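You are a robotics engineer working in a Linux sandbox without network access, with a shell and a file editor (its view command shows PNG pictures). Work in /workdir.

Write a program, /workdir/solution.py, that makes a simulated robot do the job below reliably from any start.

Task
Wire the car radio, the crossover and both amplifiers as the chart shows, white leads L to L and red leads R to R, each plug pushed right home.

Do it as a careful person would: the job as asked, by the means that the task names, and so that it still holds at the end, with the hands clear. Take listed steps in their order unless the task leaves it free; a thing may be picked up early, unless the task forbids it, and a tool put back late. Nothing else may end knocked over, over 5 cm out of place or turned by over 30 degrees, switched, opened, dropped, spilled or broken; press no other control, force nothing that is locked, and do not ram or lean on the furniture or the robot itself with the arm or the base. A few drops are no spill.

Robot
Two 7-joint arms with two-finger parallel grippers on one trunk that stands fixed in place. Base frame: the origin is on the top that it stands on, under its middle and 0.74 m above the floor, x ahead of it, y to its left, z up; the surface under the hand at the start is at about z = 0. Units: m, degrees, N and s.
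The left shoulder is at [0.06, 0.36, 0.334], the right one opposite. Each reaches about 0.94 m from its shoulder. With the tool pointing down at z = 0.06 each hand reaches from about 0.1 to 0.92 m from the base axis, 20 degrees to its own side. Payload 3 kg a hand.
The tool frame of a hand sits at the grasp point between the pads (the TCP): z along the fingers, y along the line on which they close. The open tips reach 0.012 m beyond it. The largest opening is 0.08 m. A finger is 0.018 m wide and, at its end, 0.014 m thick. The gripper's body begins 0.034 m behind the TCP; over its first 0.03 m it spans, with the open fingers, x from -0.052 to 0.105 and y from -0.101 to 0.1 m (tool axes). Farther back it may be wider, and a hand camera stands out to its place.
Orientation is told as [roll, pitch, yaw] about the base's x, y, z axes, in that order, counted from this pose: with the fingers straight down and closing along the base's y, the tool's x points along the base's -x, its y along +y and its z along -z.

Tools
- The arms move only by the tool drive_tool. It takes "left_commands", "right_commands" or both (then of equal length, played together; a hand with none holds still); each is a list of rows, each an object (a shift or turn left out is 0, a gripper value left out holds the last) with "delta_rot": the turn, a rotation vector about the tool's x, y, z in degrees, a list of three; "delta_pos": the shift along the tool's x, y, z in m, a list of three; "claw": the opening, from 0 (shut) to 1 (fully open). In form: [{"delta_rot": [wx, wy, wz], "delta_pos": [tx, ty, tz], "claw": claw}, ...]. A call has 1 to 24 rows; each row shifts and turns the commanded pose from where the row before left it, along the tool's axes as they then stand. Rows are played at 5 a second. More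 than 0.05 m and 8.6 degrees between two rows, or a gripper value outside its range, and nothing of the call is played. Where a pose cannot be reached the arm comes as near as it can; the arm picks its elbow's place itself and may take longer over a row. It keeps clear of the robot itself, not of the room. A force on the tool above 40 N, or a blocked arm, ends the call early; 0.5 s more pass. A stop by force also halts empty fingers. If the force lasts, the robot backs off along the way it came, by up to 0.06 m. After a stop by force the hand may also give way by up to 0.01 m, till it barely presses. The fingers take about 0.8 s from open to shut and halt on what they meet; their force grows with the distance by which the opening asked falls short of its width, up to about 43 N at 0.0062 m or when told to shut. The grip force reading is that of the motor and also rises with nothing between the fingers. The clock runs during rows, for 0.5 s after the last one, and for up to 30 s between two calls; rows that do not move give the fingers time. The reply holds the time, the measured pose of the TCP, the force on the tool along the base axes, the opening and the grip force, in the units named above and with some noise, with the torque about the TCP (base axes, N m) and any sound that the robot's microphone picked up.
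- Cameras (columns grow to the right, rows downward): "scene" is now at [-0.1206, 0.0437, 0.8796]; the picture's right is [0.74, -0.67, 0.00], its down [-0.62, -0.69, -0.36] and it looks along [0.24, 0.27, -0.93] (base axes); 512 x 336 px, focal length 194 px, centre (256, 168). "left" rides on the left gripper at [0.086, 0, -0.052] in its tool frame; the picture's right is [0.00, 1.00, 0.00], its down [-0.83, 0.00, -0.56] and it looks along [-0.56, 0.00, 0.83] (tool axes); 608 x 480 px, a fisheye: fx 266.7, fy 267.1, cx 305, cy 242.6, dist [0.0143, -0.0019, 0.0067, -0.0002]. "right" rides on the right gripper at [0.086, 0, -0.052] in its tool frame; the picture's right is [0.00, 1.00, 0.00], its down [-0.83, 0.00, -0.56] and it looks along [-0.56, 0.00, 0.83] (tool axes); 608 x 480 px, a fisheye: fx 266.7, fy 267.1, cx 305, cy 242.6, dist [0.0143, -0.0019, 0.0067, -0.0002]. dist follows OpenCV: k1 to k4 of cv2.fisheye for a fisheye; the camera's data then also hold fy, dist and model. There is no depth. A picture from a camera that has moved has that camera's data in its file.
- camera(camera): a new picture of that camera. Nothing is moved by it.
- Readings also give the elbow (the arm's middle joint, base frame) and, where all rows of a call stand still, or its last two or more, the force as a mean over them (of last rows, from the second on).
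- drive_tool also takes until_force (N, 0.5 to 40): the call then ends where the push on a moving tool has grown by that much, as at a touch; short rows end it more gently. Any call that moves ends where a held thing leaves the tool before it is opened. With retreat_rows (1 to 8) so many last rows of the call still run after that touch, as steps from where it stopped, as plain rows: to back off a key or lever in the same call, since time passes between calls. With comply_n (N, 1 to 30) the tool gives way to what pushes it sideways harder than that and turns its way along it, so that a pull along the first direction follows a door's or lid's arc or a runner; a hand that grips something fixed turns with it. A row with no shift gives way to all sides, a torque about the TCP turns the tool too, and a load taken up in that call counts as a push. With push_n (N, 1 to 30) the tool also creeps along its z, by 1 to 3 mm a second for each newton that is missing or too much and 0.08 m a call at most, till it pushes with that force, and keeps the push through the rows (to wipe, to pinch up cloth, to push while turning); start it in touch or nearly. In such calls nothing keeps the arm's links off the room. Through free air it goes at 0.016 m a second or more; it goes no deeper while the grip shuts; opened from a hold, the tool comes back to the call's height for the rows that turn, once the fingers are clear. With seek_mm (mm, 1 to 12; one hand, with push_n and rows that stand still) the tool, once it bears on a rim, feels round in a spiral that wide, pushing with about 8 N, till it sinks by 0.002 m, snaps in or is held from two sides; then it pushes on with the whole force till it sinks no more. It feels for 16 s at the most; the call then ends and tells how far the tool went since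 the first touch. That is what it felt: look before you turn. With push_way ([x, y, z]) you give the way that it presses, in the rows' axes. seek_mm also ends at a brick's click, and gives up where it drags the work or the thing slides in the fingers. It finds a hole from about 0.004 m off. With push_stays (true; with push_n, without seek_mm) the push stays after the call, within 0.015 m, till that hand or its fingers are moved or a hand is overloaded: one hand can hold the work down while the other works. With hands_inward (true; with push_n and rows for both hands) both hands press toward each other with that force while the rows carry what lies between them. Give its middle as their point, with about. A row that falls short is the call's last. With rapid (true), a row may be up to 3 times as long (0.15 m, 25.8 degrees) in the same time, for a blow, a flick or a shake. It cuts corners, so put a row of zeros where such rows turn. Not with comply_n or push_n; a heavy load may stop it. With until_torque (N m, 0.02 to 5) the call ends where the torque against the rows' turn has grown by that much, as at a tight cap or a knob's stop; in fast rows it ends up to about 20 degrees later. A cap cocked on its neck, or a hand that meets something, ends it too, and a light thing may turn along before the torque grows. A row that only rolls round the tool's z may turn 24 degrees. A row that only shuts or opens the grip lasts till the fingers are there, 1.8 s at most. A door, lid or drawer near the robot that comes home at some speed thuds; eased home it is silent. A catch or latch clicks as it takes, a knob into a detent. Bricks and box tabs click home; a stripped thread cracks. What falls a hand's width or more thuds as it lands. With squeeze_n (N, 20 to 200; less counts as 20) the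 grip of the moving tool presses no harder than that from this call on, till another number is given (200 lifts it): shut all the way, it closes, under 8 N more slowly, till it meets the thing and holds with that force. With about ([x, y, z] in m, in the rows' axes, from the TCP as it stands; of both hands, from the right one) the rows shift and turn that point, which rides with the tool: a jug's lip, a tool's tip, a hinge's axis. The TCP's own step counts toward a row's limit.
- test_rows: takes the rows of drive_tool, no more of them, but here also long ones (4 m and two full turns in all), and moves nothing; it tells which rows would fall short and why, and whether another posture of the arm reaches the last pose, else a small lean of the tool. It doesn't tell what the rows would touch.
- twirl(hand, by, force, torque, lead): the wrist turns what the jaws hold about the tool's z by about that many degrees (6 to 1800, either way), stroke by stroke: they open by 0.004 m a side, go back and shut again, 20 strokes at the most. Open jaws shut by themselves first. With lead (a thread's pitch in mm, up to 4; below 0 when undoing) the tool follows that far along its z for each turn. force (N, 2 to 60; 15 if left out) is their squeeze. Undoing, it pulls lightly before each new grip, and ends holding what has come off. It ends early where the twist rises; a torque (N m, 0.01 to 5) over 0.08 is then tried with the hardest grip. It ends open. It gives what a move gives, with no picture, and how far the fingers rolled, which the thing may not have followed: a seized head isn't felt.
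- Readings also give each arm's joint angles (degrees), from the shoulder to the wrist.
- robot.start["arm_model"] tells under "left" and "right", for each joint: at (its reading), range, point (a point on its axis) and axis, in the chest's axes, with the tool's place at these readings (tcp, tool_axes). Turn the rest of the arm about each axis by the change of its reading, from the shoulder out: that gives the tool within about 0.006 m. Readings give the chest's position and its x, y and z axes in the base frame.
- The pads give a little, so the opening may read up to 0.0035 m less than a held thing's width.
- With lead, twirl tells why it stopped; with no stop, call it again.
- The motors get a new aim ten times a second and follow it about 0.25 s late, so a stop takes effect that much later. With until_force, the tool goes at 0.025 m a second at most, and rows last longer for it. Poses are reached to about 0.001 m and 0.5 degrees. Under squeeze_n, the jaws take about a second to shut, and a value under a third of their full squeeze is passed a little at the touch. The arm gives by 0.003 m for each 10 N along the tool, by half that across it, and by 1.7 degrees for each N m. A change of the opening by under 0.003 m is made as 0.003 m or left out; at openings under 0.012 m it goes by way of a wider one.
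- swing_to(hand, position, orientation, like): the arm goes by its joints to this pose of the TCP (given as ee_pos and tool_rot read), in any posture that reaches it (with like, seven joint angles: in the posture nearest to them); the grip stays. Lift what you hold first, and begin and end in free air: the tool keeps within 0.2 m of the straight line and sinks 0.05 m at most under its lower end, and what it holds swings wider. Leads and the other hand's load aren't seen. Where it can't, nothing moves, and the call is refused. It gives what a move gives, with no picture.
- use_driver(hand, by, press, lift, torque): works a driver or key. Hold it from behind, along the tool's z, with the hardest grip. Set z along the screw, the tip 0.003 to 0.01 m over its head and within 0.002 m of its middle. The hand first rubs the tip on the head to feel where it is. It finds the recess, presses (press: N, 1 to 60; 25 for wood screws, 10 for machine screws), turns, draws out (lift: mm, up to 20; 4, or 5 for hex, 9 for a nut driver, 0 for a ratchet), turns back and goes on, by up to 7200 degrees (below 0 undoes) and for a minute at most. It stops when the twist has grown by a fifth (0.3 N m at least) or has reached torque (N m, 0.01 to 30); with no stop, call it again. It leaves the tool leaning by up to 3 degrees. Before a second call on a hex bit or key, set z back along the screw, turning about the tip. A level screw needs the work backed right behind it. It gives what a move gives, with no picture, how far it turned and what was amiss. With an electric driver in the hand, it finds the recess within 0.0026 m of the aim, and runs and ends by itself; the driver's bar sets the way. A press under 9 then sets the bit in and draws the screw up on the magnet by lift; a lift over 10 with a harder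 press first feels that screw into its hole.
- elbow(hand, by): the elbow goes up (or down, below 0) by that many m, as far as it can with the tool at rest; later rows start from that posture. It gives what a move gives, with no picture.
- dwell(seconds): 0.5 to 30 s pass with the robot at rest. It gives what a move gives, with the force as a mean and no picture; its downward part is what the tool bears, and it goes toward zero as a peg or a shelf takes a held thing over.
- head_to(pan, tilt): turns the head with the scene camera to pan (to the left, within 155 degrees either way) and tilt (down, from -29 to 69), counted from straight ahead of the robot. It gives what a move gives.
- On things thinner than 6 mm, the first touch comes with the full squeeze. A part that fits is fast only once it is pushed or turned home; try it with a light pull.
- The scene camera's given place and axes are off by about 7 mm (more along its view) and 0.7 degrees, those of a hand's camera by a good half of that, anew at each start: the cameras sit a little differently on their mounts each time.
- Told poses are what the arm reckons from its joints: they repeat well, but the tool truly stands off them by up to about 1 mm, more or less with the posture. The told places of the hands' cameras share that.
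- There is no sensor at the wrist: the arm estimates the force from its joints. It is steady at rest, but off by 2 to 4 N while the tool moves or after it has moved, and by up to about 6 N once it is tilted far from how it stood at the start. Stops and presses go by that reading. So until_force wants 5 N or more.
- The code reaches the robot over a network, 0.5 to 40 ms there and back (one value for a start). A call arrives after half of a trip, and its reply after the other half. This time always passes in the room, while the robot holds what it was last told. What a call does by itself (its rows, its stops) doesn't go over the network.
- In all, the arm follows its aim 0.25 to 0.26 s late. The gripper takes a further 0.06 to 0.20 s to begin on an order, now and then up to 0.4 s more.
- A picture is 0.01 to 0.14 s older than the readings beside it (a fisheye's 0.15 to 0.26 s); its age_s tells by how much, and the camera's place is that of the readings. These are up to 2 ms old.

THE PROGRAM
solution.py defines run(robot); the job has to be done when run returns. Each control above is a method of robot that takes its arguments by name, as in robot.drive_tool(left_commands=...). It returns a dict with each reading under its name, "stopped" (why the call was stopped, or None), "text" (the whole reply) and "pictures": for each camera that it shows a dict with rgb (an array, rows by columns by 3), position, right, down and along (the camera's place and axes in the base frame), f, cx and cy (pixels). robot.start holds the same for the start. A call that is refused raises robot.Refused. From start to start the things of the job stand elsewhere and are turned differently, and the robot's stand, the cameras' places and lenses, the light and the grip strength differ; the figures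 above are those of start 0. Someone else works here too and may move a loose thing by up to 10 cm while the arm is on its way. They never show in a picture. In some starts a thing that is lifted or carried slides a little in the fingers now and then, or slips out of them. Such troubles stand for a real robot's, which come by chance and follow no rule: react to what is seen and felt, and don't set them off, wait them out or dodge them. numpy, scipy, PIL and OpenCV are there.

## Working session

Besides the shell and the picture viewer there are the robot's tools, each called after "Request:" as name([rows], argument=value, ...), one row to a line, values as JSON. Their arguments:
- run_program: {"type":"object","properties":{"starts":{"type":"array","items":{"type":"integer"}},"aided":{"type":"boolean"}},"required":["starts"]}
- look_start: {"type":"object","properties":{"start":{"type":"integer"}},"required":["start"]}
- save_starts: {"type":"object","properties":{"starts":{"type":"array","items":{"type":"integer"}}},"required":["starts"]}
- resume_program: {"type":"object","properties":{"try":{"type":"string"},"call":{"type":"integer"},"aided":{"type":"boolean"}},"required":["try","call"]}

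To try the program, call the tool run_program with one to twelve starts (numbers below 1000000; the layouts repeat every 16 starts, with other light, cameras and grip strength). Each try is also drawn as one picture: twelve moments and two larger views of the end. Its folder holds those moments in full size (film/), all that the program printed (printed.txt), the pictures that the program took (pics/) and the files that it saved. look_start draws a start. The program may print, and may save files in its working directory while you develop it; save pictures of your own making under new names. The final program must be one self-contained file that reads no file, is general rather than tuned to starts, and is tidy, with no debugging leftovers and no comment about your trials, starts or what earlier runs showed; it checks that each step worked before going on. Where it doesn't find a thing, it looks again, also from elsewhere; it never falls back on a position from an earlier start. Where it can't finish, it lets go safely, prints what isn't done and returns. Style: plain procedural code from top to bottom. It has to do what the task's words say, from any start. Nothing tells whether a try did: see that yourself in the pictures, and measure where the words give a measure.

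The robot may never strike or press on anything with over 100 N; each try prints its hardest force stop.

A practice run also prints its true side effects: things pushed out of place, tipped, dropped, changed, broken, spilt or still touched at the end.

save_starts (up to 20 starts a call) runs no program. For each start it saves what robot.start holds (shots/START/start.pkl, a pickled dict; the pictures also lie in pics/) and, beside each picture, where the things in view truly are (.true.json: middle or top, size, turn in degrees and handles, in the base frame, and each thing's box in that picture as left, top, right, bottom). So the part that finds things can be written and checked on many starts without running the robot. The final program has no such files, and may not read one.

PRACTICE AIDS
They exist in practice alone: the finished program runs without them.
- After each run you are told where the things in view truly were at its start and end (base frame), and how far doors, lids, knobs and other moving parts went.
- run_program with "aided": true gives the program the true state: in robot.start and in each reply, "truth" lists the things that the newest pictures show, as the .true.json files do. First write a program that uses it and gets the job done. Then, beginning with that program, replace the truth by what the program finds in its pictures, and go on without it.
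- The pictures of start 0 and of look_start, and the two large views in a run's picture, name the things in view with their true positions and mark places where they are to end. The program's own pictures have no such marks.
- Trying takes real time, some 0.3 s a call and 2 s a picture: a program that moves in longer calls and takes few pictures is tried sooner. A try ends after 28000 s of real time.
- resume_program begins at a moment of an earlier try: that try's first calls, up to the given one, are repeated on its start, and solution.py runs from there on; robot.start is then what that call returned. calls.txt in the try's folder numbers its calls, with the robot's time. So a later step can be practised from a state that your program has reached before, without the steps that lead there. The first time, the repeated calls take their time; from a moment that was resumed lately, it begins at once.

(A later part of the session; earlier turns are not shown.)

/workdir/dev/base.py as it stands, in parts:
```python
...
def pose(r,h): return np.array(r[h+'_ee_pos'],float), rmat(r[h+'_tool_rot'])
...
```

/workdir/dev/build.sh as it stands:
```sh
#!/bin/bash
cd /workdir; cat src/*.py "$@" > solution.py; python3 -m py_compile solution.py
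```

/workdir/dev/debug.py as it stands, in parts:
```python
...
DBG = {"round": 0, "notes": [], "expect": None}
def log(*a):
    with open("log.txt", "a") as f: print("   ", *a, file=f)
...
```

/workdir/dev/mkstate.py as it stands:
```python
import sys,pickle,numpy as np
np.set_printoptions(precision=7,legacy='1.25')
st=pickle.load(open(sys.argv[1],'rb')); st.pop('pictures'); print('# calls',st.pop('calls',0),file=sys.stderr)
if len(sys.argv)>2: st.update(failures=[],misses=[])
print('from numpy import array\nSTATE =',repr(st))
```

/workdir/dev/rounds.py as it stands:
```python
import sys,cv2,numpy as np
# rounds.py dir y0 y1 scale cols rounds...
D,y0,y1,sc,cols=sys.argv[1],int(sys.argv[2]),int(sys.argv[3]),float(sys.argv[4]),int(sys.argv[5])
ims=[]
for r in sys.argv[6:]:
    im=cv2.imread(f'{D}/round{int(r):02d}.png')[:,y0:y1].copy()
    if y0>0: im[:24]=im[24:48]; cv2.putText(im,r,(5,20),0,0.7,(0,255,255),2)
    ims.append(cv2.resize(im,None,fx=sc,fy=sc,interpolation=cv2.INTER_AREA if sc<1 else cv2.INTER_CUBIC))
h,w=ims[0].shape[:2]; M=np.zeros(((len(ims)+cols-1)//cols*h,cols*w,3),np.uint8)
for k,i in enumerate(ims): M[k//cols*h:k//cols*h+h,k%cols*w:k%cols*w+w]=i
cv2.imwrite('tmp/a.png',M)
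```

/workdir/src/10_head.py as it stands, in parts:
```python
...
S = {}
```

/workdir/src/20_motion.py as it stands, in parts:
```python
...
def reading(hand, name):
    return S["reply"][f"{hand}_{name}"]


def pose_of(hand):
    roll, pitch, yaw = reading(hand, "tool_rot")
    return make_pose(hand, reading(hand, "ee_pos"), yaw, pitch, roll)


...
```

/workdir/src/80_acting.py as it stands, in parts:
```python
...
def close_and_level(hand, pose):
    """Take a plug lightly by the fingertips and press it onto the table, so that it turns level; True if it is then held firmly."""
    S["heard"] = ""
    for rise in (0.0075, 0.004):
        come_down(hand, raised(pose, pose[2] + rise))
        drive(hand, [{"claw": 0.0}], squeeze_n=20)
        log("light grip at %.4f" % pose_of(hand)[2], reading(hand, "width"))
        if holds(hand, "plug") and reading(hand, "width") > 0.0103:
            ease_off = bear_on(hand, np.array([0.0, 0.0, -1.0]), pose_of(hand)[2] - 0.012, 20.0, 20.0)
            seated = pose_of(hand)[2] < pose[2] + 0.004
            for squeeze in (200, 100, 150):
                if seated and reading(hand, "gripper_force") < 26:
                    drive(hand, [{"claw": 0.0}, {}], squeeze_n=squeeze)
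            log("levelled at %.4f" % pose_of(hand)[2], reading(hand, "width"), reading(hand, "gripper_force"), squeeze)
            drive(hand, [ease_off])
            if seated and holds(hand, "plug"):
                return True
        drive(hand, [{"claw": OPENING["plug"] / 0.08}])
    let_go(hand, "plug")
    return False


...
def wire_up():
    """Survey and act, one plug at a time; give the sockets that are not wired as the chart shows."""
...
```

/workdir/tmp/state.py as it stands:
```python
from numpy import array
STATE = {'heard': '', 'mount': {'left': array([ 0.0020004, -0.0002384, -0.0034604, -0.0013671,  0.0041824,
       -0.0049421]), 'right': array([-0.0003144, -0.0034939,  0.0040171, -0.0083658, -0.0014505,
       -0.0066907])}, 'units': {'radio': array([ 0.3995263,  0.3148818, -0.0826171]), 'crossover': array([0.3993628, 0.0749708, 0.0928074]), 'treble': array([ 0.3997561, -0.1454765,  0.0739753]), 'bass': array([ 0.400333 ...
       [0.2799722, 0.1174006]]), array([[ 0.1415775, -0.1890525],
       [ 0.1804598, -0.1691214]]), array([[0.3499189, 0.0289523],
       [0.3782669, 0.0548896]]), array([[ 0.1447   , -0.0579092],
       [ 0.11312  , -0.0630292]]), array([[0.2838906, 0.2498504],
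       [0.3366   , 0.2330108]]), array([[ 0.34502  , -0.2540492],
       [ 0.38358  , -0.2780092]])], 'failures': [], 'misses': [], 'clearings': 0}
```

```bash
cd /workdir; cat > dev/resume.py <<'E'

class Enough(Exception): pass
plain_show = show
def show(views, leads, plan):
    plain_show(views, leads, plan)
    if DBG["round"] > ROUNDS: raise Enough
def run(robot):
    S.update(STATE); S.update(robot=robot, reply=robot.start); S.setdefault("shifts", [])
    try: print(wire_up())
    except Enough: pass
E
python3 dev/mkstate.py runs/020_start5/state08.pkl x > tmp/state.py; echo "ROUNDS = 2" >> tmp/state.py; dev/build.sh dev/debug.py tmp/state.py dev/resume.py dev/watch.py
```

```text
# calls 408
```

Request:
resume_program(try="020_start5", call=407)

```text
start 5: the program ran to its end; ended at 783 s after 101 calls; force stops 0; side effects: none; picture: runs/023_start5/film.png
truly, at the start (base frame, m): white audio lead middle [0.209, 0.288, 0.003]; white plug middle [0.172, 0.162, 0.006], turned -19.0 degrees; white plug middle [0.215, 0.157, 0.006], turned -19.0 degrees; red audio lead middle [0.327, 0.361, 0.003]; red plug middle [0.294, 0.234, 0.006], turned -172.0 degrees; red plug middle [0.338, 0.23, 0.006], turned -17.0 degrees; white audio lead middle [0.367, 0.089, 0.003]; white plug middle [0.349, -0.038, 0.006], turned -11.0 degrees; white plug middle [0.393, -0.041, 0.006], turned -11.0 degrees; red audio lead middle [0.115, 0.066, 0.003]; red plug middle [0.113, -0.065, 0.006], turned -159.0 degrees; red plug middle [0.156, -0.059, 0.006], turned -4.0 degrees; white audio lead middle [0.218, -0.293, 0.003]; white plug middle [0.14, -0.188, 0.006], turned 25.0 degrees; white plug middle [0.179, -0.168, 0.006], turned 16.0 degrees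; red audio lead middle [0.303, -0.376, 0.003]
truly, at the end (base frame, m): white audio lead middle [0.3, 0.277, 0.019]; white plug middle [0.386, 0.175, 0.032], turned -19.0 degrees; white plug middle [0.386, 0.332, 0.032], turned 92.0 degrees; red audio lead middle [0.33, 0.366, 0.003]; red plug middle [0.284, 0.247, 0.006], turned -171.0 degrees; red plug middle [0.338, 0.23, 0.006], turned -53.0 degrees; white audio lead middle [0.149, 0.039, 0.01]; white plug middle [0.16, -0.174, 0.006], turned 168.0 degrees; white plug middle [0.228, 0.232, 0.006], turned -50.0 degrees; red audio lead middle [0.113, 0.065, 0.003]; red plug middle [0.113, -0.065, 0.006], turned -146.0 degrees; red plug middle [0.143, -0.06, 0.006], turned 3.0 degrees; white audio lead middle [0.217, -0.293, 0.003]; white plug middle [0.139, -0.189, 0.006], turned 25.0 degrees; white plug middle [0.179, -0.168, 0.006], turned 21.0 degrees; red audio lead middle [0.303, -0.376, 0.003]
```

```bash
cd /workdir; cut -c1-170 runs/023_start5/log.txt
```

```text
    gaps inw:-0.8
1 t=659 c=16 in=1 left plug b0.00 [0.28, 0.117, 0.014, -33.0] [0.0, 0.0, 0.0, 0.0] cost 0.0 PLUG radio/white [0.36, 0.33, -0.08] | w12/107 w5/114 w80/107 r4/190 r3/191 r4
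    heights 0.014 [20. 23. 23. 26. 26. 26. 26. 26.]
    close score 0.70
    light grip at 0.0205 0.0109
    press -8.4:5 -8.1:9 -7.2:13 -6.7:17 -3.4:13 -2.2:18 -1.5:20
    levelled at 0.0131 0.0109 31.6 150
    took plug moved by [ 3.2 -1.7  0.  16.8] 0.0109
    push -13.5:0 -11.6:1 -9.4:1 -7.8:2 -7.0:2 -5.3:4 -4.2:6 -3.1:10 -2.4:13 1.4:9*
    gaps inw:-0.8 radw:-0.2
2 t=726 c=69 in=2 right plug b0.47 [0.349, 0.028, 0.016, 124.8] [0.0, 0.0, 0.0, -5.0] cost 4.5 shift high/white [0.22, 0.23, 4.8] | w12/127 w5/114 w80/114 r4/190 r5/189 r
    close score 0.89
    took plug moved by [0.7 0.  0.  3. ] 0.0105
      ! call 81 t=753.7 drive_tool right hand out of reach, approached as far as the arm can: row 3 (row 3: the arm would meet the other arm; short by 0.022 m and 0.0 deg
      ! call 82 t=754.4 drive_tool right hand out of reach, approached as far as the arm can: row 1 (row 1: the arm would meet the other arm; short by 0.022 m and 0.0 deg
    gaps inw:-0.5 radw:0.2
      ! call 99 t=None test_rows left hand would fall short: row 7, 9, 10, 11, 12, 13 (row 7: the arm would meet the other arm; short by 0.079 m and 15.0 degrees; another
    not in reach left [   0.252   -0.414    0.014    0.      -9.    -137.   ] [   0.204    0.006    0.021    0.      -9.    -257.   ]
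3 t=783 c=101 in=2 right cord b0.20 [0.297, -0.44, 0.015, 48.0] [0.0, 0.0, 24.0, 0.0] cost 3.2 shift bass/red [0.12, -0.11, 18.0] | w11/201 w5/126 w6/126 r11/182 r3/184 r
```

```bash
cd /workdir; python3 - <<'E'
f='src/80_acting.py'; s=open(f).read()
s=s.replace('''squeeze_n=squeeze)
            log("levelled at %.4f" % pose_of(hand)[2], reading(hand, "width"), reading(hand, "gripper_force"), squeeze)''','''squeeze_n=squeeze)
                    log("squeeze", squeeze, reading(hand, "gripper_force"))
            log("levelled at %.4f" % pose_of(hand)[2], reading(hand, "width"), reading(hand, "gripper_force"))''')
open(f,'w').write(s)
E
cat > dev/lg.sh <<'E'
#!/bin/bash
# compact log
grep -v "close score\|gaps\|took \|heights\|squeeze\|^ *press\|commanded pose is now the measured one$" $1/log.txt | sed -E 's/the commanded pose.*//; s/\(the readings are from after the stop\)//; s/ hand out of reach, approached as far as the arm can//; s/; another posture.*//; s/\.0([],])/\1/g; s/  +/ /g; s/the force on the tool //; s/ c=([0-9]+) in=/ c\1 in/; s/\[0, 0, 0, 0\] //; s/ b0.00//; s/\/[0-9]+( |$)/ /g; s/, /,/g; s/ +$//; s/\(row [0-9]+: the arm would meet the other arm;/(other arm/' | awk '/^ ?push/{ if ($0 ~ /\*/) next } {print}' | cut -c1-${2:-170}
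E
cat > dev/sum.sh <<'E'
#!/bin/bash
# one line per try
for d in "$@"; do f=$d/log.txt; echo "$(basename $d) rounds $(grep -c '^[0-9]' $f) plug $(grep -c PLUG $f) shift $(grep -c ' shift \| clear ' $f) nogrip $(grep -c 'no grip' $f) level $(grep -c levelled $f) seek $(grep -c '^ *seek' $f) pop $(grep -c 'heard.*pop' $f) thud $(grep -c 'heard.*thud' $f) stop40 $(grep -c '! .*40 N' $f) carry $(grep -c 'carry ended' $f) arm $(grep -c 'ARM PRESS' $f) | $(tail -1 $d/printed.txt | cut -c1-90)"; done
E
chmod +x dev/sum.sh; dev/build.sh dev/debug.py dev/watch.py
```

```text
(no output)
```

Request:
run_program(starts=[16,17,18,19,20,21])

```text
start 16: the program ran to its end; ended at 1434 s after 1001 calls; force stops 0; side effects: none; picture: runs/024_start16/film.png
truly, at the start (base frame, m): white audio lead middle [0.225, 0.587, 0.003]; white plug middle [0.207, 0.458, 0.006], turned -9.0 degrees; white plug middle [0.251, 0.459, 0.006], turned -10.0 degrees; red audio lead middle [0.36, 0.463, 0.003]; red plug middle [0.347, 0.336, 0.006], turned -176.0 degrees; red plug middle [0.391, 0.334, 0.006], turned -7.0 degrees; white audio lead middle [0.323, 0.239, 0.003]; white plug middle [0.347, 0.11, 0.006], turned 8.0 degrees; white plug middle [0.388, 0.125, 0.006], turned 8.0 degrees; red audio lead middle [0.241, 0.311, 0.003]; red plug middle [0.177, 0.197, 0.006], turned 172.0 degrees; red plug middle [0.218, 0.182, 0.006], turned -32.0 degrees; white audio lead middle [0.144, -0.029, 0.004]; white plug middle [0.099, 0.092, 0.006], turned -124.0 degrees; white plug middle [0.143, 0.099, 0.006], turned 2.0 degrees; red audio lead middle [0.208, -0.098, 0.003]
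truly, at the end (base frame, m): white audio lead middle [0.283, 0.44, 0.022]; white plug middle [0.386, 0.374, 0.032], turned 89.0 degrees; white plug middle [0.386, 0.531, 0.031], turned 81.0 degrees; red audio lead middle [0.265, 0.409, 0.019]; red plug middle [0.386, 0.338, 0.032], turned -90.0 degrees; red plug middle [0.386, 0.496, 0.032], turned -92.0 degrees; white audio lead middle [0.321, 0.044, 0.026]; white plug middle [0.386, -0.118, 0.032], turned -91.0 degrees; white plug middle [0.386, 0.209, 0.032], turned -87.0 degrees; red audio lead middle [0.27, 0.148, 0.012]; red plug middle [0.386, 0.036, 0.032], turned 85.0 degrees; red plug middle [0.386, 0.256, 0.032], turned 77.0 degrees; white audio lead middle [0.319, 0.193, 0.027]; white plug middle [0.386, 0.072, 0.032], turned 91.0 degrees; white plug middle [0.386, 0.292, 0.032], turned 85.0 degrees; red audio lead middle [0.294, 0.01, 0.016]
All six leads are wired and every plug is home.

start 17: the program ran to its end; ended at 1921 s after 1269 calls; force stops 2, the hardest at 40 N; side effects: none; picture: runs/024_start17/film.png
truly, at the start (base frame, m): white audio lead middle [0.238, 0.452, 0.003]; white plug middle [0.189, 0.331, 0.006], turned -29.0 degrees; white plug middle [0.232, 0.322, 0.006], turned -28.0 degrees; red audio lead middle [0.287, 0.384, 0.003]; red plug middle [0.277, 0.25, 0.006], turned -154.0 degrees; red plug middle [0.317, 0.268, 0.006], turned 17.0 degrees; white audio lead middle [0.288, 0.136, 0.005]; white plug middle [0.301, 0.013, 0.006], turned -161.0 degrees; white plug middle [0.336, 0.009, 0.006], turned -162.0 degrees; red audio lead middle [0.225, 0.086, 0.003]; red plug middle [0.194, -0.04, 0.006], turned -174.0 degrees; red plug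 middle [0.238, -0.046, 0.006], turned -14.0 degrees; white audio lead middle [0.247, -0.291, 0.006]; white plug middle [0.231, -0.162, 0.006], turned 9.0 degrees; red audio lead middle [0.29, -0.22, 0.003]; red plug middle [0.282, -0.089, 0.006], turned 177.0 degrees
truly, at the end (base frame, m): white audio lead middle [0.31, 0.368, 0.03]; white plug middle [0.386, 0.274, 0.032], turned 84.0 degrees; white plug middle [0.386, 0.432, 0.032], turned 91.0 degrees; red audio lead middle [0.33, 0.336, 0.016]; red plug middle [0.386, 0.396, 0.032], turned -90.0 degrees; red plug middle [0.386, 0.238, 0.032], turned 88.0 degrees; white audio lead middle [0.274, 0.078, 0.012]; white plug middle [0.386, -0.028, 0.032], turned -79.0 degrees; white plug middle [0.386, 0.192, 0.032], turned -88.0 degrees; red audio lead middle [0.291, -0.094, 0.016]; red plug middle [0.386, -0.254, 0.032], turned 87.0 degrees; red plug middle [0.386, 0.073, 0.032], turned 96.0 degrees; white audio lead middle [0.321, -0.056, 0.025]; white plug middle [0.386, -0.218, 0.032], turned 83.0 degrees; white plug middle [0.386, 0.109, 0.031], turned 91.0 degrees; red audio lead middle [0.299, 0.054, 0.031]
All six leads are wired and every plug is home.

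start 18: the program ran to its end; ended at 834 s after 612 calls; force stops 0; side effects: none; picture: runs/024_start18/film.png
truly, at the start (base frame, m): white audio lead middle [0.297, 0.353, 0.006]; white plug middle [0.218, 0.251, 0.006], turned -45.0 degrees; red audio lead middle [0.298, 0.303, 0.003]; red plug middle [0.327, 0.173, 0.006], turned -3.0 degrees; white audio lead middle [0.326, 0.097, 0.009]; white plug middle [0.324, 0.009, 0.006], turned -45.0 degrees; white plug middle [0.367, -0.003, 0.006], turned -21.0 degrees; red audio lead middle [0.189, 0.046, 0.003]; red plug middle [0.209, -0.084, 0.006], turned -149.0 degrees; white audio lead middle [0.16, -0.214, 0.003]; white plug middle [0.07, -0.119, 0.006], turned 21.0 degrees; white plug middle [0.106, -0.094, 0.006], turned 21.0 degrees; red audio lead middle [0.299, -0.263, 0.003]; red plug middle [0.297, -0.133, 0.006], turned 173.0 degrees; red plug middle [0.341, -0.14, 0.006], turned -20.0 degrees
truly, at the end (base frame, m): white audio lead middle [0.342, 0.276, 0.02]; white plug middle [0.386, 0.332, 0.032], turned 81.0 degrees; white plug middle [0.386, 0.174, 0.032], turned -92.0 degrees; red audio lead middle [0.262, 0.221, 0.018]; red plug middle [0.386, 0.296, 0.032], turned -122.0 degrees; red plug middle [0.386, 0.138, 0.032], turned 100.0 degrees; white audio lead middle [0.282, -0.03, 0.02]; white plug middle [0.386, -0.128, 0.032], turned 71.0 degrees; white plug middle [0.386, 0.092, 0.032], turned 88.0 degrees; red audio lead middle [0.27, -0.053, 0.014]; red plug middle [0.386, -0.164, 0.032], turned 87.0 degrees; red plug middle [0.386, 0.056, 0.032], turned 81.0 degrees; white audio lead middle [0.315, -0.156, 0.024]; white plug middle [0.386, -0.318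, 0.032], turned 90.0 degrees; white plug middle [0.385, 0.01, 0.032], turned 126.0 degrees; red audio lead middle [0.294, -0.19, 0.015]
All six leads are wired and every plug is home.

start 19: the program ran to its end; ended at 1497 s after 1073 calls; force stops 0; side effects: none; picture: runs/024_start19/film.png
truly, at the start (base frame, m): white audio lead middle [0.255, 0.327, 0.003]; red audio lead middle [0.356, 0.265, 0.003]; red plug middle [0.333, 0.139, 0.006], turned -175.0 degrees; red plug middle [0.378, 0.133, 0.006], turned -12.0 degrees; white audio lead middle [0.322, 0.104, 0.003]; white plug middle [0.309, -0.027, 0.006], turned -9.0 degrees; white plug middle [0.352, -0.024, 0.006], turned -6.0 degrees; red audio lead middle [0.226, 0.133, 0.003]; white audio lead middle [0.281, -0.383, 0.003]; red audio lead middle [0.347, -0.314, 0.003]; red plug middle [0.325, -0.185, 0.006], turned -171.0 degrees; red plug middle [0.369, -0.186, 0.006], turned -22.0 degrees
truly, at the end (base frame, m): white audio lead middle [0.29, 0.219, 0.025]; white plug middle [0.385, 0.174, 0.031], turned -70.0 degrees; white plug middle [0.386, 0.332, 0.032], turned -84.0 degrees; red audio lead middle [0.263, 0.217, 0.017]; red plug middle [0.386, 0.138, 0.032], turned 90.0 degrees; red plug middle [0.386, 0.296, 0.032], turned 75.0 degrees; white audio lead middle [0.27, -0.01, 0.014]; white plug middle [0.386, -0.128, 0.032], turned -85.0 degrees; white plug middle [0.386, 0.092, 0.032], turned 88.0 degrees; red audio lead middle [0.276, -0.067, 0.02]; red plug middle [0.386, 0.056, 0.032], turned 91.0 degrees; red plug middle [0.386, -0.164, 0.032], turned -90.0 degrees; white audio lead middle [0.324, -0.158, 0.027]; white plug middle [0.386,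 -0.318, 0.032], turned -91.0 degrees; white plug middle [0.386, 0.01, 0.032], turned -89.0 degrees; red audio lead middle [0.294, -0.189, 0.015]
All six leads are wired and every plug is home.

start 20: the program ran to its end; ended at 1027 s after 742 calls; force stops 0; side effects: none; picture: runs/024_start20/film.png
truly, at the start (base frame, m): white audio lead middle [0.237, 0.475, 0.003]; white plug middle [0.209, 0.347, 0.006], turned 92.0 degrees; white plug middle [0.253, 0.345, 0.006], turned -17.0 degrees; red audio lead middle [0.343, 0.454, 0.003]; red plug middle [0.341, 0.323, 0.006], turned -159.0 degrees; red plug middle [0.385, 0.33, 0.006], turned -3.0 degrees; white audio lead middle [0.297, 0.183, 0.003]; white plug middle [0.282, 0.053, 0.006], turned -9.0 degrees; white plug middle [0.326, 0.056, 0.006], turned -9.0 degrees; red audio lead middle [0.218, 0.29, 0.003]; red plug middle [0.201, 0.16, 0.006], turned -161.0 degrees; red plug middle [0.245, 0.162, 0.006], turned -14.0 degrees; white audio lead middle [0.205, -0.124, 0.003]; white plug middle [0.125, -0.021, 0.006], turned 26.0 degrees; white plug middle [0.164, 0.0, 0.006], turned 26.0 degrees; red audio lead middle [0.226, -0.053, 0.003]
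truly, at the end (base frame, m): white audio lead middle [0.267, 0.435, 0.028]; white plug middle [0.386, 0.374, 0.032], turned 90.0 degrees; white plug middle [0.386, 0.532, 0.032], turned -86.0 degrees; red audio lead middle [0.263, 0.424, 0.014]; red plug middle [0.386, 0.338, 0.032], turned 87.0 degrees; red plug middle [0.386, 0.496, 0.032], turned -90.0 degrees; white audio lead middle [0.294, 0.037, 0.016]; white plug middle [0.386, -0.118, 0.032], turned 89.0 degrees; white plug middle [0.386, 0.21, 0.032], turned -85.0 degrees; red audio lead middle [0.271, 0.163, 0.017]; red plug middle [0.386, 0.036, 0.032], turned 81.0 degrees; red plug middle [0.386, 0.256, 0.032], turned -86.0 degrees; white audio lead middle [0.274, 0.176, 0.023]; white plug middle [0.385, 0.072, 0.032], turned -88.0 degrees; white plug middle [0.386, 0.292, 0.032], turned 87.0 degrees; red audio lead middle [0.295, 0.014, 0.016]
All six leads are wired and every plug is home.

start 21: the program ran to its end; ended at 3188 s after 2167 calls; force stops 3, the hardest at 144 N; side effects: none; picture: runs/024_start21/film.png
truly, at the start (base frame, m): white audio lead middle [0.21, 0.288, 0.003]; white plug middle [0.215, 0.157, 0.006], turned -19.0 degrees; red audio lead middle [0.327, 0.36, 0.003]; red plug middle [0.294, 0.234, 0.006], turned -172.0 degrees; red plug middle [0.338, 0.23, 0.006], turned -17.0 degrees; white audio lead middle [0.367, 0.089, 0.003]; white plug middle [0.349, -0.038, 0.006], turned -11.0 degrees; white plug middle [0.393, -0.041, 0.006], turned -11.0 degrees; red audio lead middle [0.115, 0.066, 0.003]; white audio lead middle [0.218, -0.293, 0.003]; red audio lead middle [0.302, -0.376, 0.003]; red plug middle [0.346, -0.253, 0.006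], turned -64.0 degrees; red plug middle [0.385, -0.275, 0.006], turned -40.0 degrees
truly, at the end (base frame, m): white audio lead middle [0.308, 0.283, 0.016]; white plug middle [0.386, 0.174, 0.032], turned 48.0 degrees; white plug middle [0.386, 0.331, 0.032], turned 32.0 degrees; red audio lead middle [0.301, -0.183, 0.026]; red plug middle [0.386, -0.026, 0.031], turned 89.0 degrees; red plug middle [0.386, -0.354, 0.032], turned 91.0 degrees; white audio lead middle [0.346, -0.035, 0.012]; white plug middle [0.386, -0.128, 0.032], turned -91.0 degrees; white plug middle [0.386, 0.092, 0.032], turned -89.0 degrees; red audio lead middle [0.271, -0.043, 0.02]; red plug middle [0.385, -0.164, 0.031], turned 10.0 degrees; red plug middle [0.386, 0.06, 0.025], turned -90.0 degrees; white audio lead middle [0.294, -0.161, 0.024]; white plug middle [0.386, 0.009, 0.032], turned -90.0 degrees; white plug middle [0.386, -0.318, 0.032], turned 94.0 degrees; red audio lead middle [0.298, 0.248, 0.017]
All six leads are wired and every plug is home.
```

```bash
cd /workdir; dev/sum.sh runs/024_*; dev/lg.sh runs/024_start21 150
```

```text
024_start16 rounds 29 plug 14 shift 14 nogrip 3 level 2 seek 1 pop 1 thud 0 stop40 0 carry 0 arm 0 | All six leads are wired and every plug is home.
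024_start17 rounds 35 plug 16 shift 18 nogrip 1 level 4 seek 0 pop 2 thud 0 stop40 2 carry 2 arm 0 | All six leads are wired and every plug is home.
024_start18 rounds 16 plug 12 shift 3 nogrip 0 level 0 seek 0 pop 0 thud 0 stop40 0 carry 0 arm 0 | All six leads are wired and every plug is home.
024_start19 rounds 29 plug 14 shift 15 nogrip 1 level 3 seek 3 pop 0 thud 0 stop40 0 carry 1 arm 0 | All six leads are wired and every plug is home.
024_start20 rounds 19 plug 12 shift 6 nogrip 0 level 4 seek 0 pop 0 thud 0 stop40 0 carry 0 arm 0 | All six leads are wired and every plug is home.
024_start21 rounds 69 plug 26 shift 34 nogrip 9 level 5 seek 1 pop 9 thud 0 stop40 2 carry 1 arm 0 | All six leads are wired and every plug is home.
1 t=56 c45 in0 right cord b0.25 [0.356,0.186,0.012,1.8] [0,-15,0,0] cost 3.2 shift high/white [0.24,0.13,1.8] | w5 w7 w10 r4 r5 r3
2 t=98 c72 in0 right plug [0.187,-0.018,0.014,216] cost 0.2 PLUG treble/white [0.36,-0.13,0.06] | w5 w5 w14 r3 r4 r4
3 t=155 c115 in1 right plug [0.266,0.162,0.014,97.2] cost 0.2 PLUG high/white [0.36,0.09,-0.13] | w26 w5 w5 r4 r4 r3
4 t=205 c156 in2 right plug [0.173,0.164,0.014,84] [0,180,0,0] cost 0.4 PLUG in/white [0.36,0.17,179.87] | w25 w5 w5 r5 r4 r3
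 ! call 195 t=None test_rows right hand would fall short: row 9,10 (other arm short by 0.007 m and 4.0 degrees; no clear posture reaches the last pose
 not in reach right [ 0.222 0.128 0.014 0. 0. 49.8 ] [ 0.365 0.333 0.038 0. 0. 179.981]
5 t=259 c197 in3 left plug [0.222,0.127,0.016,-130.2] [0,0,0,-5] cost 0.6 PLUG radio/white [0.36,0.33,-0.02] | w25 w8 w5 r4 r4 r3
 ! call 242 t=None test_rows left hand would fall short: row 7,9,10,11,12 (other arm short by 0.032 m and 6.0 degrees
 not in reach left [ 0.256 -0.405 0.014 0. -9. -135. ] [ 0.206 0.016 0.021 0. -9. -255. ]
6 t=322 c243 in4 left cord b0.38 [0.3,-0.341,0.012,-135] [0,-15,0,0] cost 3.3 shift bass/red [0.29,-0.33,-75] | w25 w11 w6 r6 r4 r3
7 t=378 c273 in4 left cord b0.06 [0.29,-0.249,0.012,-217.2] cost 2.5 shift bass/red [0.28,-0.26,-247.2] | w30 w12 w6 r5 r4 r7
8 t=429 c301 in4 left cord b0.04 [0.273,-0.237,0.012,-227.2] cost 3.1 shift bass/red [0.27,-0.27,-257.2] | w28 w12 w7 r6 r6 r4
9 t=476 c329 in4 left plug [0.156,-0.057,0.014,-71] [0,10,0,0] cost 0.4 PLUG high/red [0.36,0.06,-0.13] | w28 w12 w5 r6 r7 r4
10 t=525 c368 in5 right cord b0.13 [0.145,0.053,0.012,246.8] cost 2.1 shift treble/red [0.25,0.05,246.8] | w29 w13 w7 r6 r5 r7
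11 t=576 c397 in5 left plug [0.201,-0.079,0.014,-82.8] cost 0.3 PLUG treble/red [0.36,-0.16,0.06] | w28 w12 w5 r7 r7 r6
12 t=632 c437 in6 left cord b0.32 [0.303,-0.242,0.012,-37.8] cost 2.3 shift low/red [0.26,0.09,-127.8] | w29 w11 w7 r9 r5 r7
13 t=684 c466 in6 right cord b0.15 [0.244,0.087,0.012,38.2] cost 2.7 shift low/red [0.23,0.25,8.2] | w37 w12 w6 r8 r6 r25
14 t=724 c492 in6 left plug [0.18,-0.166,0.013,-65.4] [0,180,0,0] cost 0.5 PLUG bass/white [0.36,-0.32,-179.87] | w26 w12 w5 r9 r5 r8
15 t=784 c534 in7 left plug [0.152,-0.208,0.015,-78] [0,180,-12,0] cost 0.9 PLUG low/white [0.37,0.01,-180.13] | w25 w12 w7 r9 r5 r8
16 t=843 c576 in8 left cord b0.21 [0.348,0.436,0.012,-76.2] cost 3.3 shift radio/red [0.35,0.24,-106.2] | w27 w12 w10 r10 r5 r8
17 t=888 c602 in8 right cord b0.21 [0.215,0.186,0.012,142] [0,180,0,0] cost 3.6 shift low/red [0.26,0.25,82] | w35 w13 w9 r9 r80 r6
 ! call 626 t=None test_rows right hand would fall short: row 7,8 (row 7: the arm would meet the robot's body; short by 0.07 m and 0.0 degrees
 not in reach right [ 0.253 0.274 0.012 0. 0. -16. ] [ 0.26 0.28 0.021 0. 0. -16. ]
18 t=929 c627 in8 right cord b0.20 [0.253,0.274,0.012,164] [0,180,0,0] cost 3.9 shift low/red [0.26,0.28,164] | w32 w12 w10 r8 r80 r11
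19 t=973 c652 in8 right plug [0.306,0.135,0.013,15.2] [0,20,0,0] cost 2.0 PLUG low/red [0.36,-0.03,-0.13] | w24 w14 w10 r9 r14 r80
 ! call 658 t=981.0 drive_tool stopped in row 1 (right hand): passed its limit at 40 N ; the commande
 no grip [0.0025 0.0035 0.0108] 0.0027
20 t=1004 c674 in8 right plug [0.304,0.127,0.014,-30.8] [0,-20,0,0] cost 2.5 PLUG low/red [0.36,-0.03,-0.13] | w33 w14 w9 r9 r11 r80
21 t=1058 c716 in9 right plug [0.216,0.231,0.014,123.6] cost 3.2 PLUG bass/red [0.36,-0.35,0.13] | w32 w11 w10 r8 r14 r14
22 t=1106 c754 in10 | w33 w12 w9 r8 r12 r80
23 t=1129 c769 in10 | w35 w12 w10 r9 r12 r80
24 t=1147 c782 in10 | w39 w12 w11 r8 r13 r80
 ! call 787 t=1160.8 drive_tool heard pop
25 t=1197 c810 in9 right plug [0.157,-0.05,0.017,73.2] [0,180,0,8] cost 0.8 PLUG bass/red [0.36,-0.35,180.13] | w33 w13 w11 r8 r12 r7
 ! call 851 t=None test_rows left hand would fall short: row 9,10,11,12,13,14,15 (other arm short by 0.097 m and 0.0 degrees
 not in reach left [ 0.289 -0.314 0.012 0. 0. -251. ] [ 0.182 -0.141 0.021 0. 0. -251. ]
 ! call 852 t=None test_rows left hand would fall short: row 9,10,11,12,13,14,15 (other arm short by 0.092 m and 0.0 degrees
 not in reach left [ 0.289 -0.314 0.012 0. 0. -71. ] [ 0.182 -0.141 0.021 0. 0. -71. ]
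26 t=1261 c854 in10 right cord b0.34 [0.333,-0.094,0.015,173.8] [0,-30,24,0] cost 6.7 shift in/red [0.34,0.15,143.8] | w39 w12 w10 r9 r7 r80
 no grip [-0.0002 -0. 0.0044] 0.016
27 t=1302 c877 in10 left cord b0.10 [0.27,-0.151,0.012,-113.2] [0,180,0,0] cost 6.9 shift radio/red [0.23,0.09,-113.2] | w32 w12 w10 r9 r8 r80
 no grip [0.0008 0.0001 0.0036] 0.0156
28 t=1345 c903 in10 left cord b0.11 [0.267,-0.167,0.014,-109] [0,180,9,0] cost 7.5 shift radio/red [0.2,0.1,-139] | w44 w12 w10 r8 r8 r80
 ! call 910 t=1359.8 drive_tool heard pop,pop
29 t=1396 c931 in8 left cord b0.08 [0.246,-0.057,0.012,-57.8] cost 2.4 shift in/red [0.17,-0.07,-27.8] | w35 w12 w11 r9 r8 r7
30 t=1434 c957 in8 left cord b0.12 [0.176,-0.082,0.012,-47.8] cost 3.3 shift in/red [0.17,0.08,-17.8] | w40 w12 w10 r7 r33 r9
31 t=1475 c985 in8 left cord b0.16 [0.171,-0.017,0.012,-61.8] [0,15,0,0] cost 4.8 shift in/red [0.2,0.02,28.2] | w34 w12 w10 r7 r41 r43
 ! call 1010 t=None test_rows left hand would fall short: row 9 (other arm short by 0.021 m and 2.0 degrees
 not in reach left [ 0.204 0.022 0.012 0. 0. -63. ] [ 0.202 -0.201 0.021 0. 0. -93. ]
32 t=1522 c1013 in8 right cord b0.15 [0.204,0.022,0.012,117] [0,180,0,0] cost 4.9 shift bass/red [0.14,0.12,177] | w34 w12 w8 r10 r80 r80
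 no grip [0.0007 0.0002 0.0036] 0.0158
33 t=1564 c1039 in8 right cord b0.04 [0.224,0.132,0.012,29.8] cost 3.7 shift in/red [0.25,0.17,29.8] | w36 w12 w9 r10 r79 r80
34 t=1602 c1066 in8 right plug [0.324,-0.041,0.013,-28.2] cost 4.6 PLUG bass/red [0.36,-0.35,0.13] | w26 w13 w8 r11 r80 r7
 light grip at 0.0208 0.0104
 levelled at 0.0187 0.0104 18.4
 light grip at 0.0174 0.0107
 levelled at 0.0134 0.0109 19.0
35 t=1676 c1129 in9 right plug [0.282,-0.012,0.014,46] [0,-20,0,0] cost 4.2 PLUG low/red [0.36,-0.03,-0.13] | w28 w13 w20 r9 r9 r9
 no grip [ 0.0003 -0.0001 0.0079] 0.0219
36 t=1704 c1150 in9 right plug [0.283,-0.012,0.014,231.2] [0,170,0,0] cost 5.0 PLUG low/red [0.36,-0.03,179.87] | w30 w12 w21 r10 r9 r10
 no grip [0.0015 0.0008 0.008 ] 0.0219
37 t=1748 c1176 in9 left cord b0.06 [0.234,-0.036,0.012,2.134] cost 7.7 shift low/red [0.13,-0.14,-27.87] | w33 w12 w20 r10 r38 r8
 ! call 1183 t=1758.3 drive_tool heard pop
38 t=1791 c1204 in8 left cord b0.15 [0.175,-0.12,0.023,-23.945] cost 3.5 shift high/red [0.17,-0.17,6.06] | w80 w13 w21 r25 r42 r11
39 t=1835 c1232 in8 left cord b0.14 [0.2,-0.152,0.026,-168.945] [0,180,0,0] cost 5.0 shift high/red [0.12,-0.07,-168.94] | w80 w12 w10 r9 r61 r18
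40 t=1881 c1258 in8 left plug [0.275,-0.027,0.014,16.8] [-0.004,0,0,0] cost 3.9 PLUG high/red [0.36,0.06,-0.13] | w36 w13 w10 r7 r80 r18
41 t=1926 c1297 in9 right plug [0.323,-0.099,0.013,15.6] [-0.004,0,0,0] cost 1.5 PLUG low/red [0.36,-0.03,-0.13] | w39 w12 w10 r10 r47 r20
 light grip at 0.0215 0.0109
 levelled at 0.0129 0.0111 16.6
42 t=1992 c1350 in10 left plug [0.206,-0.062,0.014,-237] cost 6.8 shift radio/red [0.16,-0.08,-237] | w80 w12 w13 r10 r80 r41
43 t=2041 c1379 in10 right plug [0.261,-0.085,0.015,139.6] [0,-20,12,0] cost 4.9 PLUG in/red [0.37,0.14,-0.13] | w80 w13 w17 r8 r80 r41
 ! call 1386 t=2055.4 drive_tool heard pop
 push -12.4:1 -11.0:3 -10.9:7 -10.6:11
 seek None [ 7.6 -0.7 1. ] it sank and bears again,or is held fro
44 t=2109 c1426 in10 left plug [0.287,-0.219,0.016,-70.8] [0,0,0,5] cost 4.1 PLUG radio/red [0.36,0.3,-0.02] | w79 w13 w17 r8 r12 r80
 ! call 1433 t=2123.5 drive_tool heard pop,pop
 ! call 1465 t=None test_rows left hand would fall short: row 10,11 (other arm short by 0.197 m and 0.0 degrees
 not in reach left [ 0.365 0.246 0.04 0. 0. -66.2 ] [ 0.164 0.04 0.021 0. 0. -36.2 ]
 ! call 1468 t=None test_rows right hand would fall short: row 12,13,16 (other arm short by 0.041 m and 0.0 degrees
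 not in reach right [ 0.356 0.262 0.034 0. 0. 133.8 ] [ 0.261 0.394 0.021 0. 0. 133.8 ]
45 t=2172 c1469 in9 left cord b0.31 [0.361,0.254,0.037,-210.2] [0,30,0,0] cost 3.8 shift low/white [0.14,0.07,-180.2] | w44 w80 w80 r10 r18 r80
46 t=2232 c1499 in9 right plug [0.25,0.048,0.014,23] [-0.004,170,0,0] cost 4.5 PLUG bass/red [0.36,-0.35,180.13] | w80 w15 w11 r9 r80 r80
 ! call 1506 t=2241.7 drive_tool heard pop
 ! call 1506 t=2241.7 drive_tool stopped in row 9 (right hand): passed its limit at 144 N ; the command
 carry ended stopped in row 9 (right hand): passed its limit at 144 N ;
47 t=2262 c1524 in9 | w58 w15 w80 r10 r80 r18
 ! call 1529 t=2275.7 drive_tool stopped in row 1 (left hand): passed its limit at 40 N ; the commanded
 no grip [0.0002 0.0002 0.0025] 0.0
48 t=2306 c1549 in9 left cord b0.11 [0.187,0.029,0.012,-225.8] [0,180,0,0] cost 1.9 shift bass/white [0.11,-0.17,-135.8] | w65 w15 w80 r9 r80 r19
 ! call 1579 t=None test_rows left hand would fall short: row 8,9,10,11,12 (other arm short by 0.013 m and 0.0 degrees
 not in reach left [ 0.119 -0.131 0.012 0. 0. -194. ] [ 0.28 -0.38 0.021 0. 0. -104. ]
 ! call 1580 t=None test_rows left hand would fall short: row 8,9,10,11,12 (other arm short by 0.029 m and 0.0 degrees
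 not in reach left [ 0.119 -0.131 0.012 0. 0. -14. ] [ 0.195 -0.165 0.021 0. 0. -74. ]
49 t=2361 c1581 in9 left cord b0.08 [0.218,-0.137,0.012,-2] cost 2.7 shift low/white [0.21,-0.2,-2] | w52 w15 w6 r9 r80 r19
50 t=2398 c1605 in9 left plug [0.279,-0.19,0.014,16.8] cost 0.2 PLUG low/white [0.36,0.01,-0.13] | w36 w15 w7 r9 r80 r17
 light grip at 0.0207 0.0099
 light grip at 0.0173 0.0111
 levelled at 0.0127 0.0112 16.4
51 t=2464 c1662 in10 right plug [0.162,-0.055,0.014,193.8] cost 0.0 PLUG bass/white [0.36,-0.32,0.13] | w41 w15 w11 r15 r80 r19
52 t=2519 c1706 in11 | w50 w15 w9 r10 r80 r19
53 t=2541 c1721 in11 | w80 w17 w10 r9 r80 r18
54 t=2564 c1737 in11 | w41 w17 w10 r9 r80 r19
 ! call 1742 t=2576.6 drive_tool heard pop
 ! call 1746 t=2581.1 drive_tool left: row 2 (row 2: joint 4 at its end (1 is at the shoulder); short by 0.007 m and 0.0 degrees)
55 t=2603 c1762 in10 | w43 w14 w9 r9 r80 r16
56 t=2626 c1777 in10 | w80 w15 w10 r9 r80 r17
 ! call 1783 t=2640.2 drive_tool heard pop
57 t=2666 c1803 in9 right plug [0.335,0.129,0.014,-22.8] [-0.004,0,0,0] cost 0.8 PLUG bass/red [0.36,-0.35,0.13] | w40 w13 w9 r9 r80 r25
58 t=2724 c1845 in10 right cord b0.11 [0.251,-0.042,0.043,116.2] [0,195,0,0] cost 7.2 shift in/red [0.13,0.11,176.2] | w47 w13 w15 r13 r19 r80
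 ! call 1852 t=2737.4 drive_tool heard pop
59 t=2768 c1872 in9 right cord b0.09 [0.167,0.089,0.012,143] cost 4.4 shift bass/red [0.21,0.22,173] | w80 w13 w10 r10 r80 r10
60 t=2798 c1889 in9 right cord b0.04 [0.126,0.079,0.012,210.8] cost 5.0 shift bass/red [0.19,0.18,210.8] | w80 w12 w9 r10 r80 r10
 no grip [-0.0004 0.0004 0.0032] 0.0163
61 t=2838 c1913 in9 right cord b0.11 [0.176,0.075,0.029,127.8] cost 5.3 shift bass/red [0.24,0.16,127.8] | w80 w14 w9 r9 r80 r10
62 t=2876 c1937 in9 right cord b0.15 [0.272,-0.013,0.012,38.8] cost 4.2 shift bass/red [0.19,0.08,68.8] | w58 w12 w31 r11 r80 r80
63 t=2903 c1956 in9 left cord b0.21 [0.329,-0.181,0.013,11.869] [0,30,0,0] cost 8.0 shift bass/red [0.23,-0.13,11.87] | w80 w12 w13 r9 r14 r24
 no grip [ 0.0007 -0.0003 0.0033] 0.016
64 t=2939 c1981 in9 right plug [0.324,-0.079,0.013,174] cost 1.9 PLUG bass/red [0.36,-0.35,0.13] | w79 w14 w12 r9 r14 r80
65 t=2997 c2024 in10 right cord b0.13 [0.231,-0.029,0.012,-11] cost 5.1 shift in/red [0.17,0.19,-11] | w70 w13 w13 r11 r10 r80
66 t=3035 c2049 in10 left cord b0.08 [0.227,-0.033,0.013,-51.2] cost 3.7 shift radio/red [0.13,-0.15,8.8] | w80 w12 w13 r9 r10 r80
67 t=3074 c2075 in10 left plug [0.211,-0.148,0.013,12] cost 0.1 PLUG in/red [0.36,0.14,-0.13] | w59 w13 w13 r10 r11 r17
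 light grip at 0.0208 0.0111
 levelled at 0.0134 0.0111 16.8
68 t=3141 c2129 in11 left plug [0.233,0.112,0.015,-72.2] [0,-20,12,0] cost 1.0 PLUG radio/red [0.37,0.3,-0.02] | w55 w13 w12 r10 r10 r31
69 t=3188 c2167 in12 | w49 w15 w12 r10 r10 r11
```

```bash
cd /workdir; grep -h "squeeze" runs/024_*/log.txt | tr -s ' ' | tr '\n' ';' | cut -c1-900; echo; python3 dev/rounds.py runs/024_start21 0 1140 0.66 2 12 13 16 17 19 21 22 26 46 47
```

```text
 squeeze 200 27.2; squeeze 200 26.8; squeeze 200 35.6; squeeze 200 36.0; squeeze 200 32.0; squeeze 200 35.6; squeeze 200 17.7; squeeze 100 17.7; squeeze 150 18.1; squeeze 200 18.4; squeeze 100 18.8; squeeze 150 17.7; squeeze 200 17.1; squeeze 100 17.3; squeeze 150 17.2; squeeze 200 36.8; squeeze 200 37.5; squeeze 200 36.7; squeeze 200 36.7; squeeze 200 18.9; squeeze 100 19.1; squeeze 150 19.0; squeeze 200 16.6; squeeze 100 16.2; squeeze 150 16.6; squeeze 200 16.9; squeeze 100 17.0; squeeze 150 16.4; squeeze 200 16.2; squeeze 100 16.3; squeeze 150 16.8;
```

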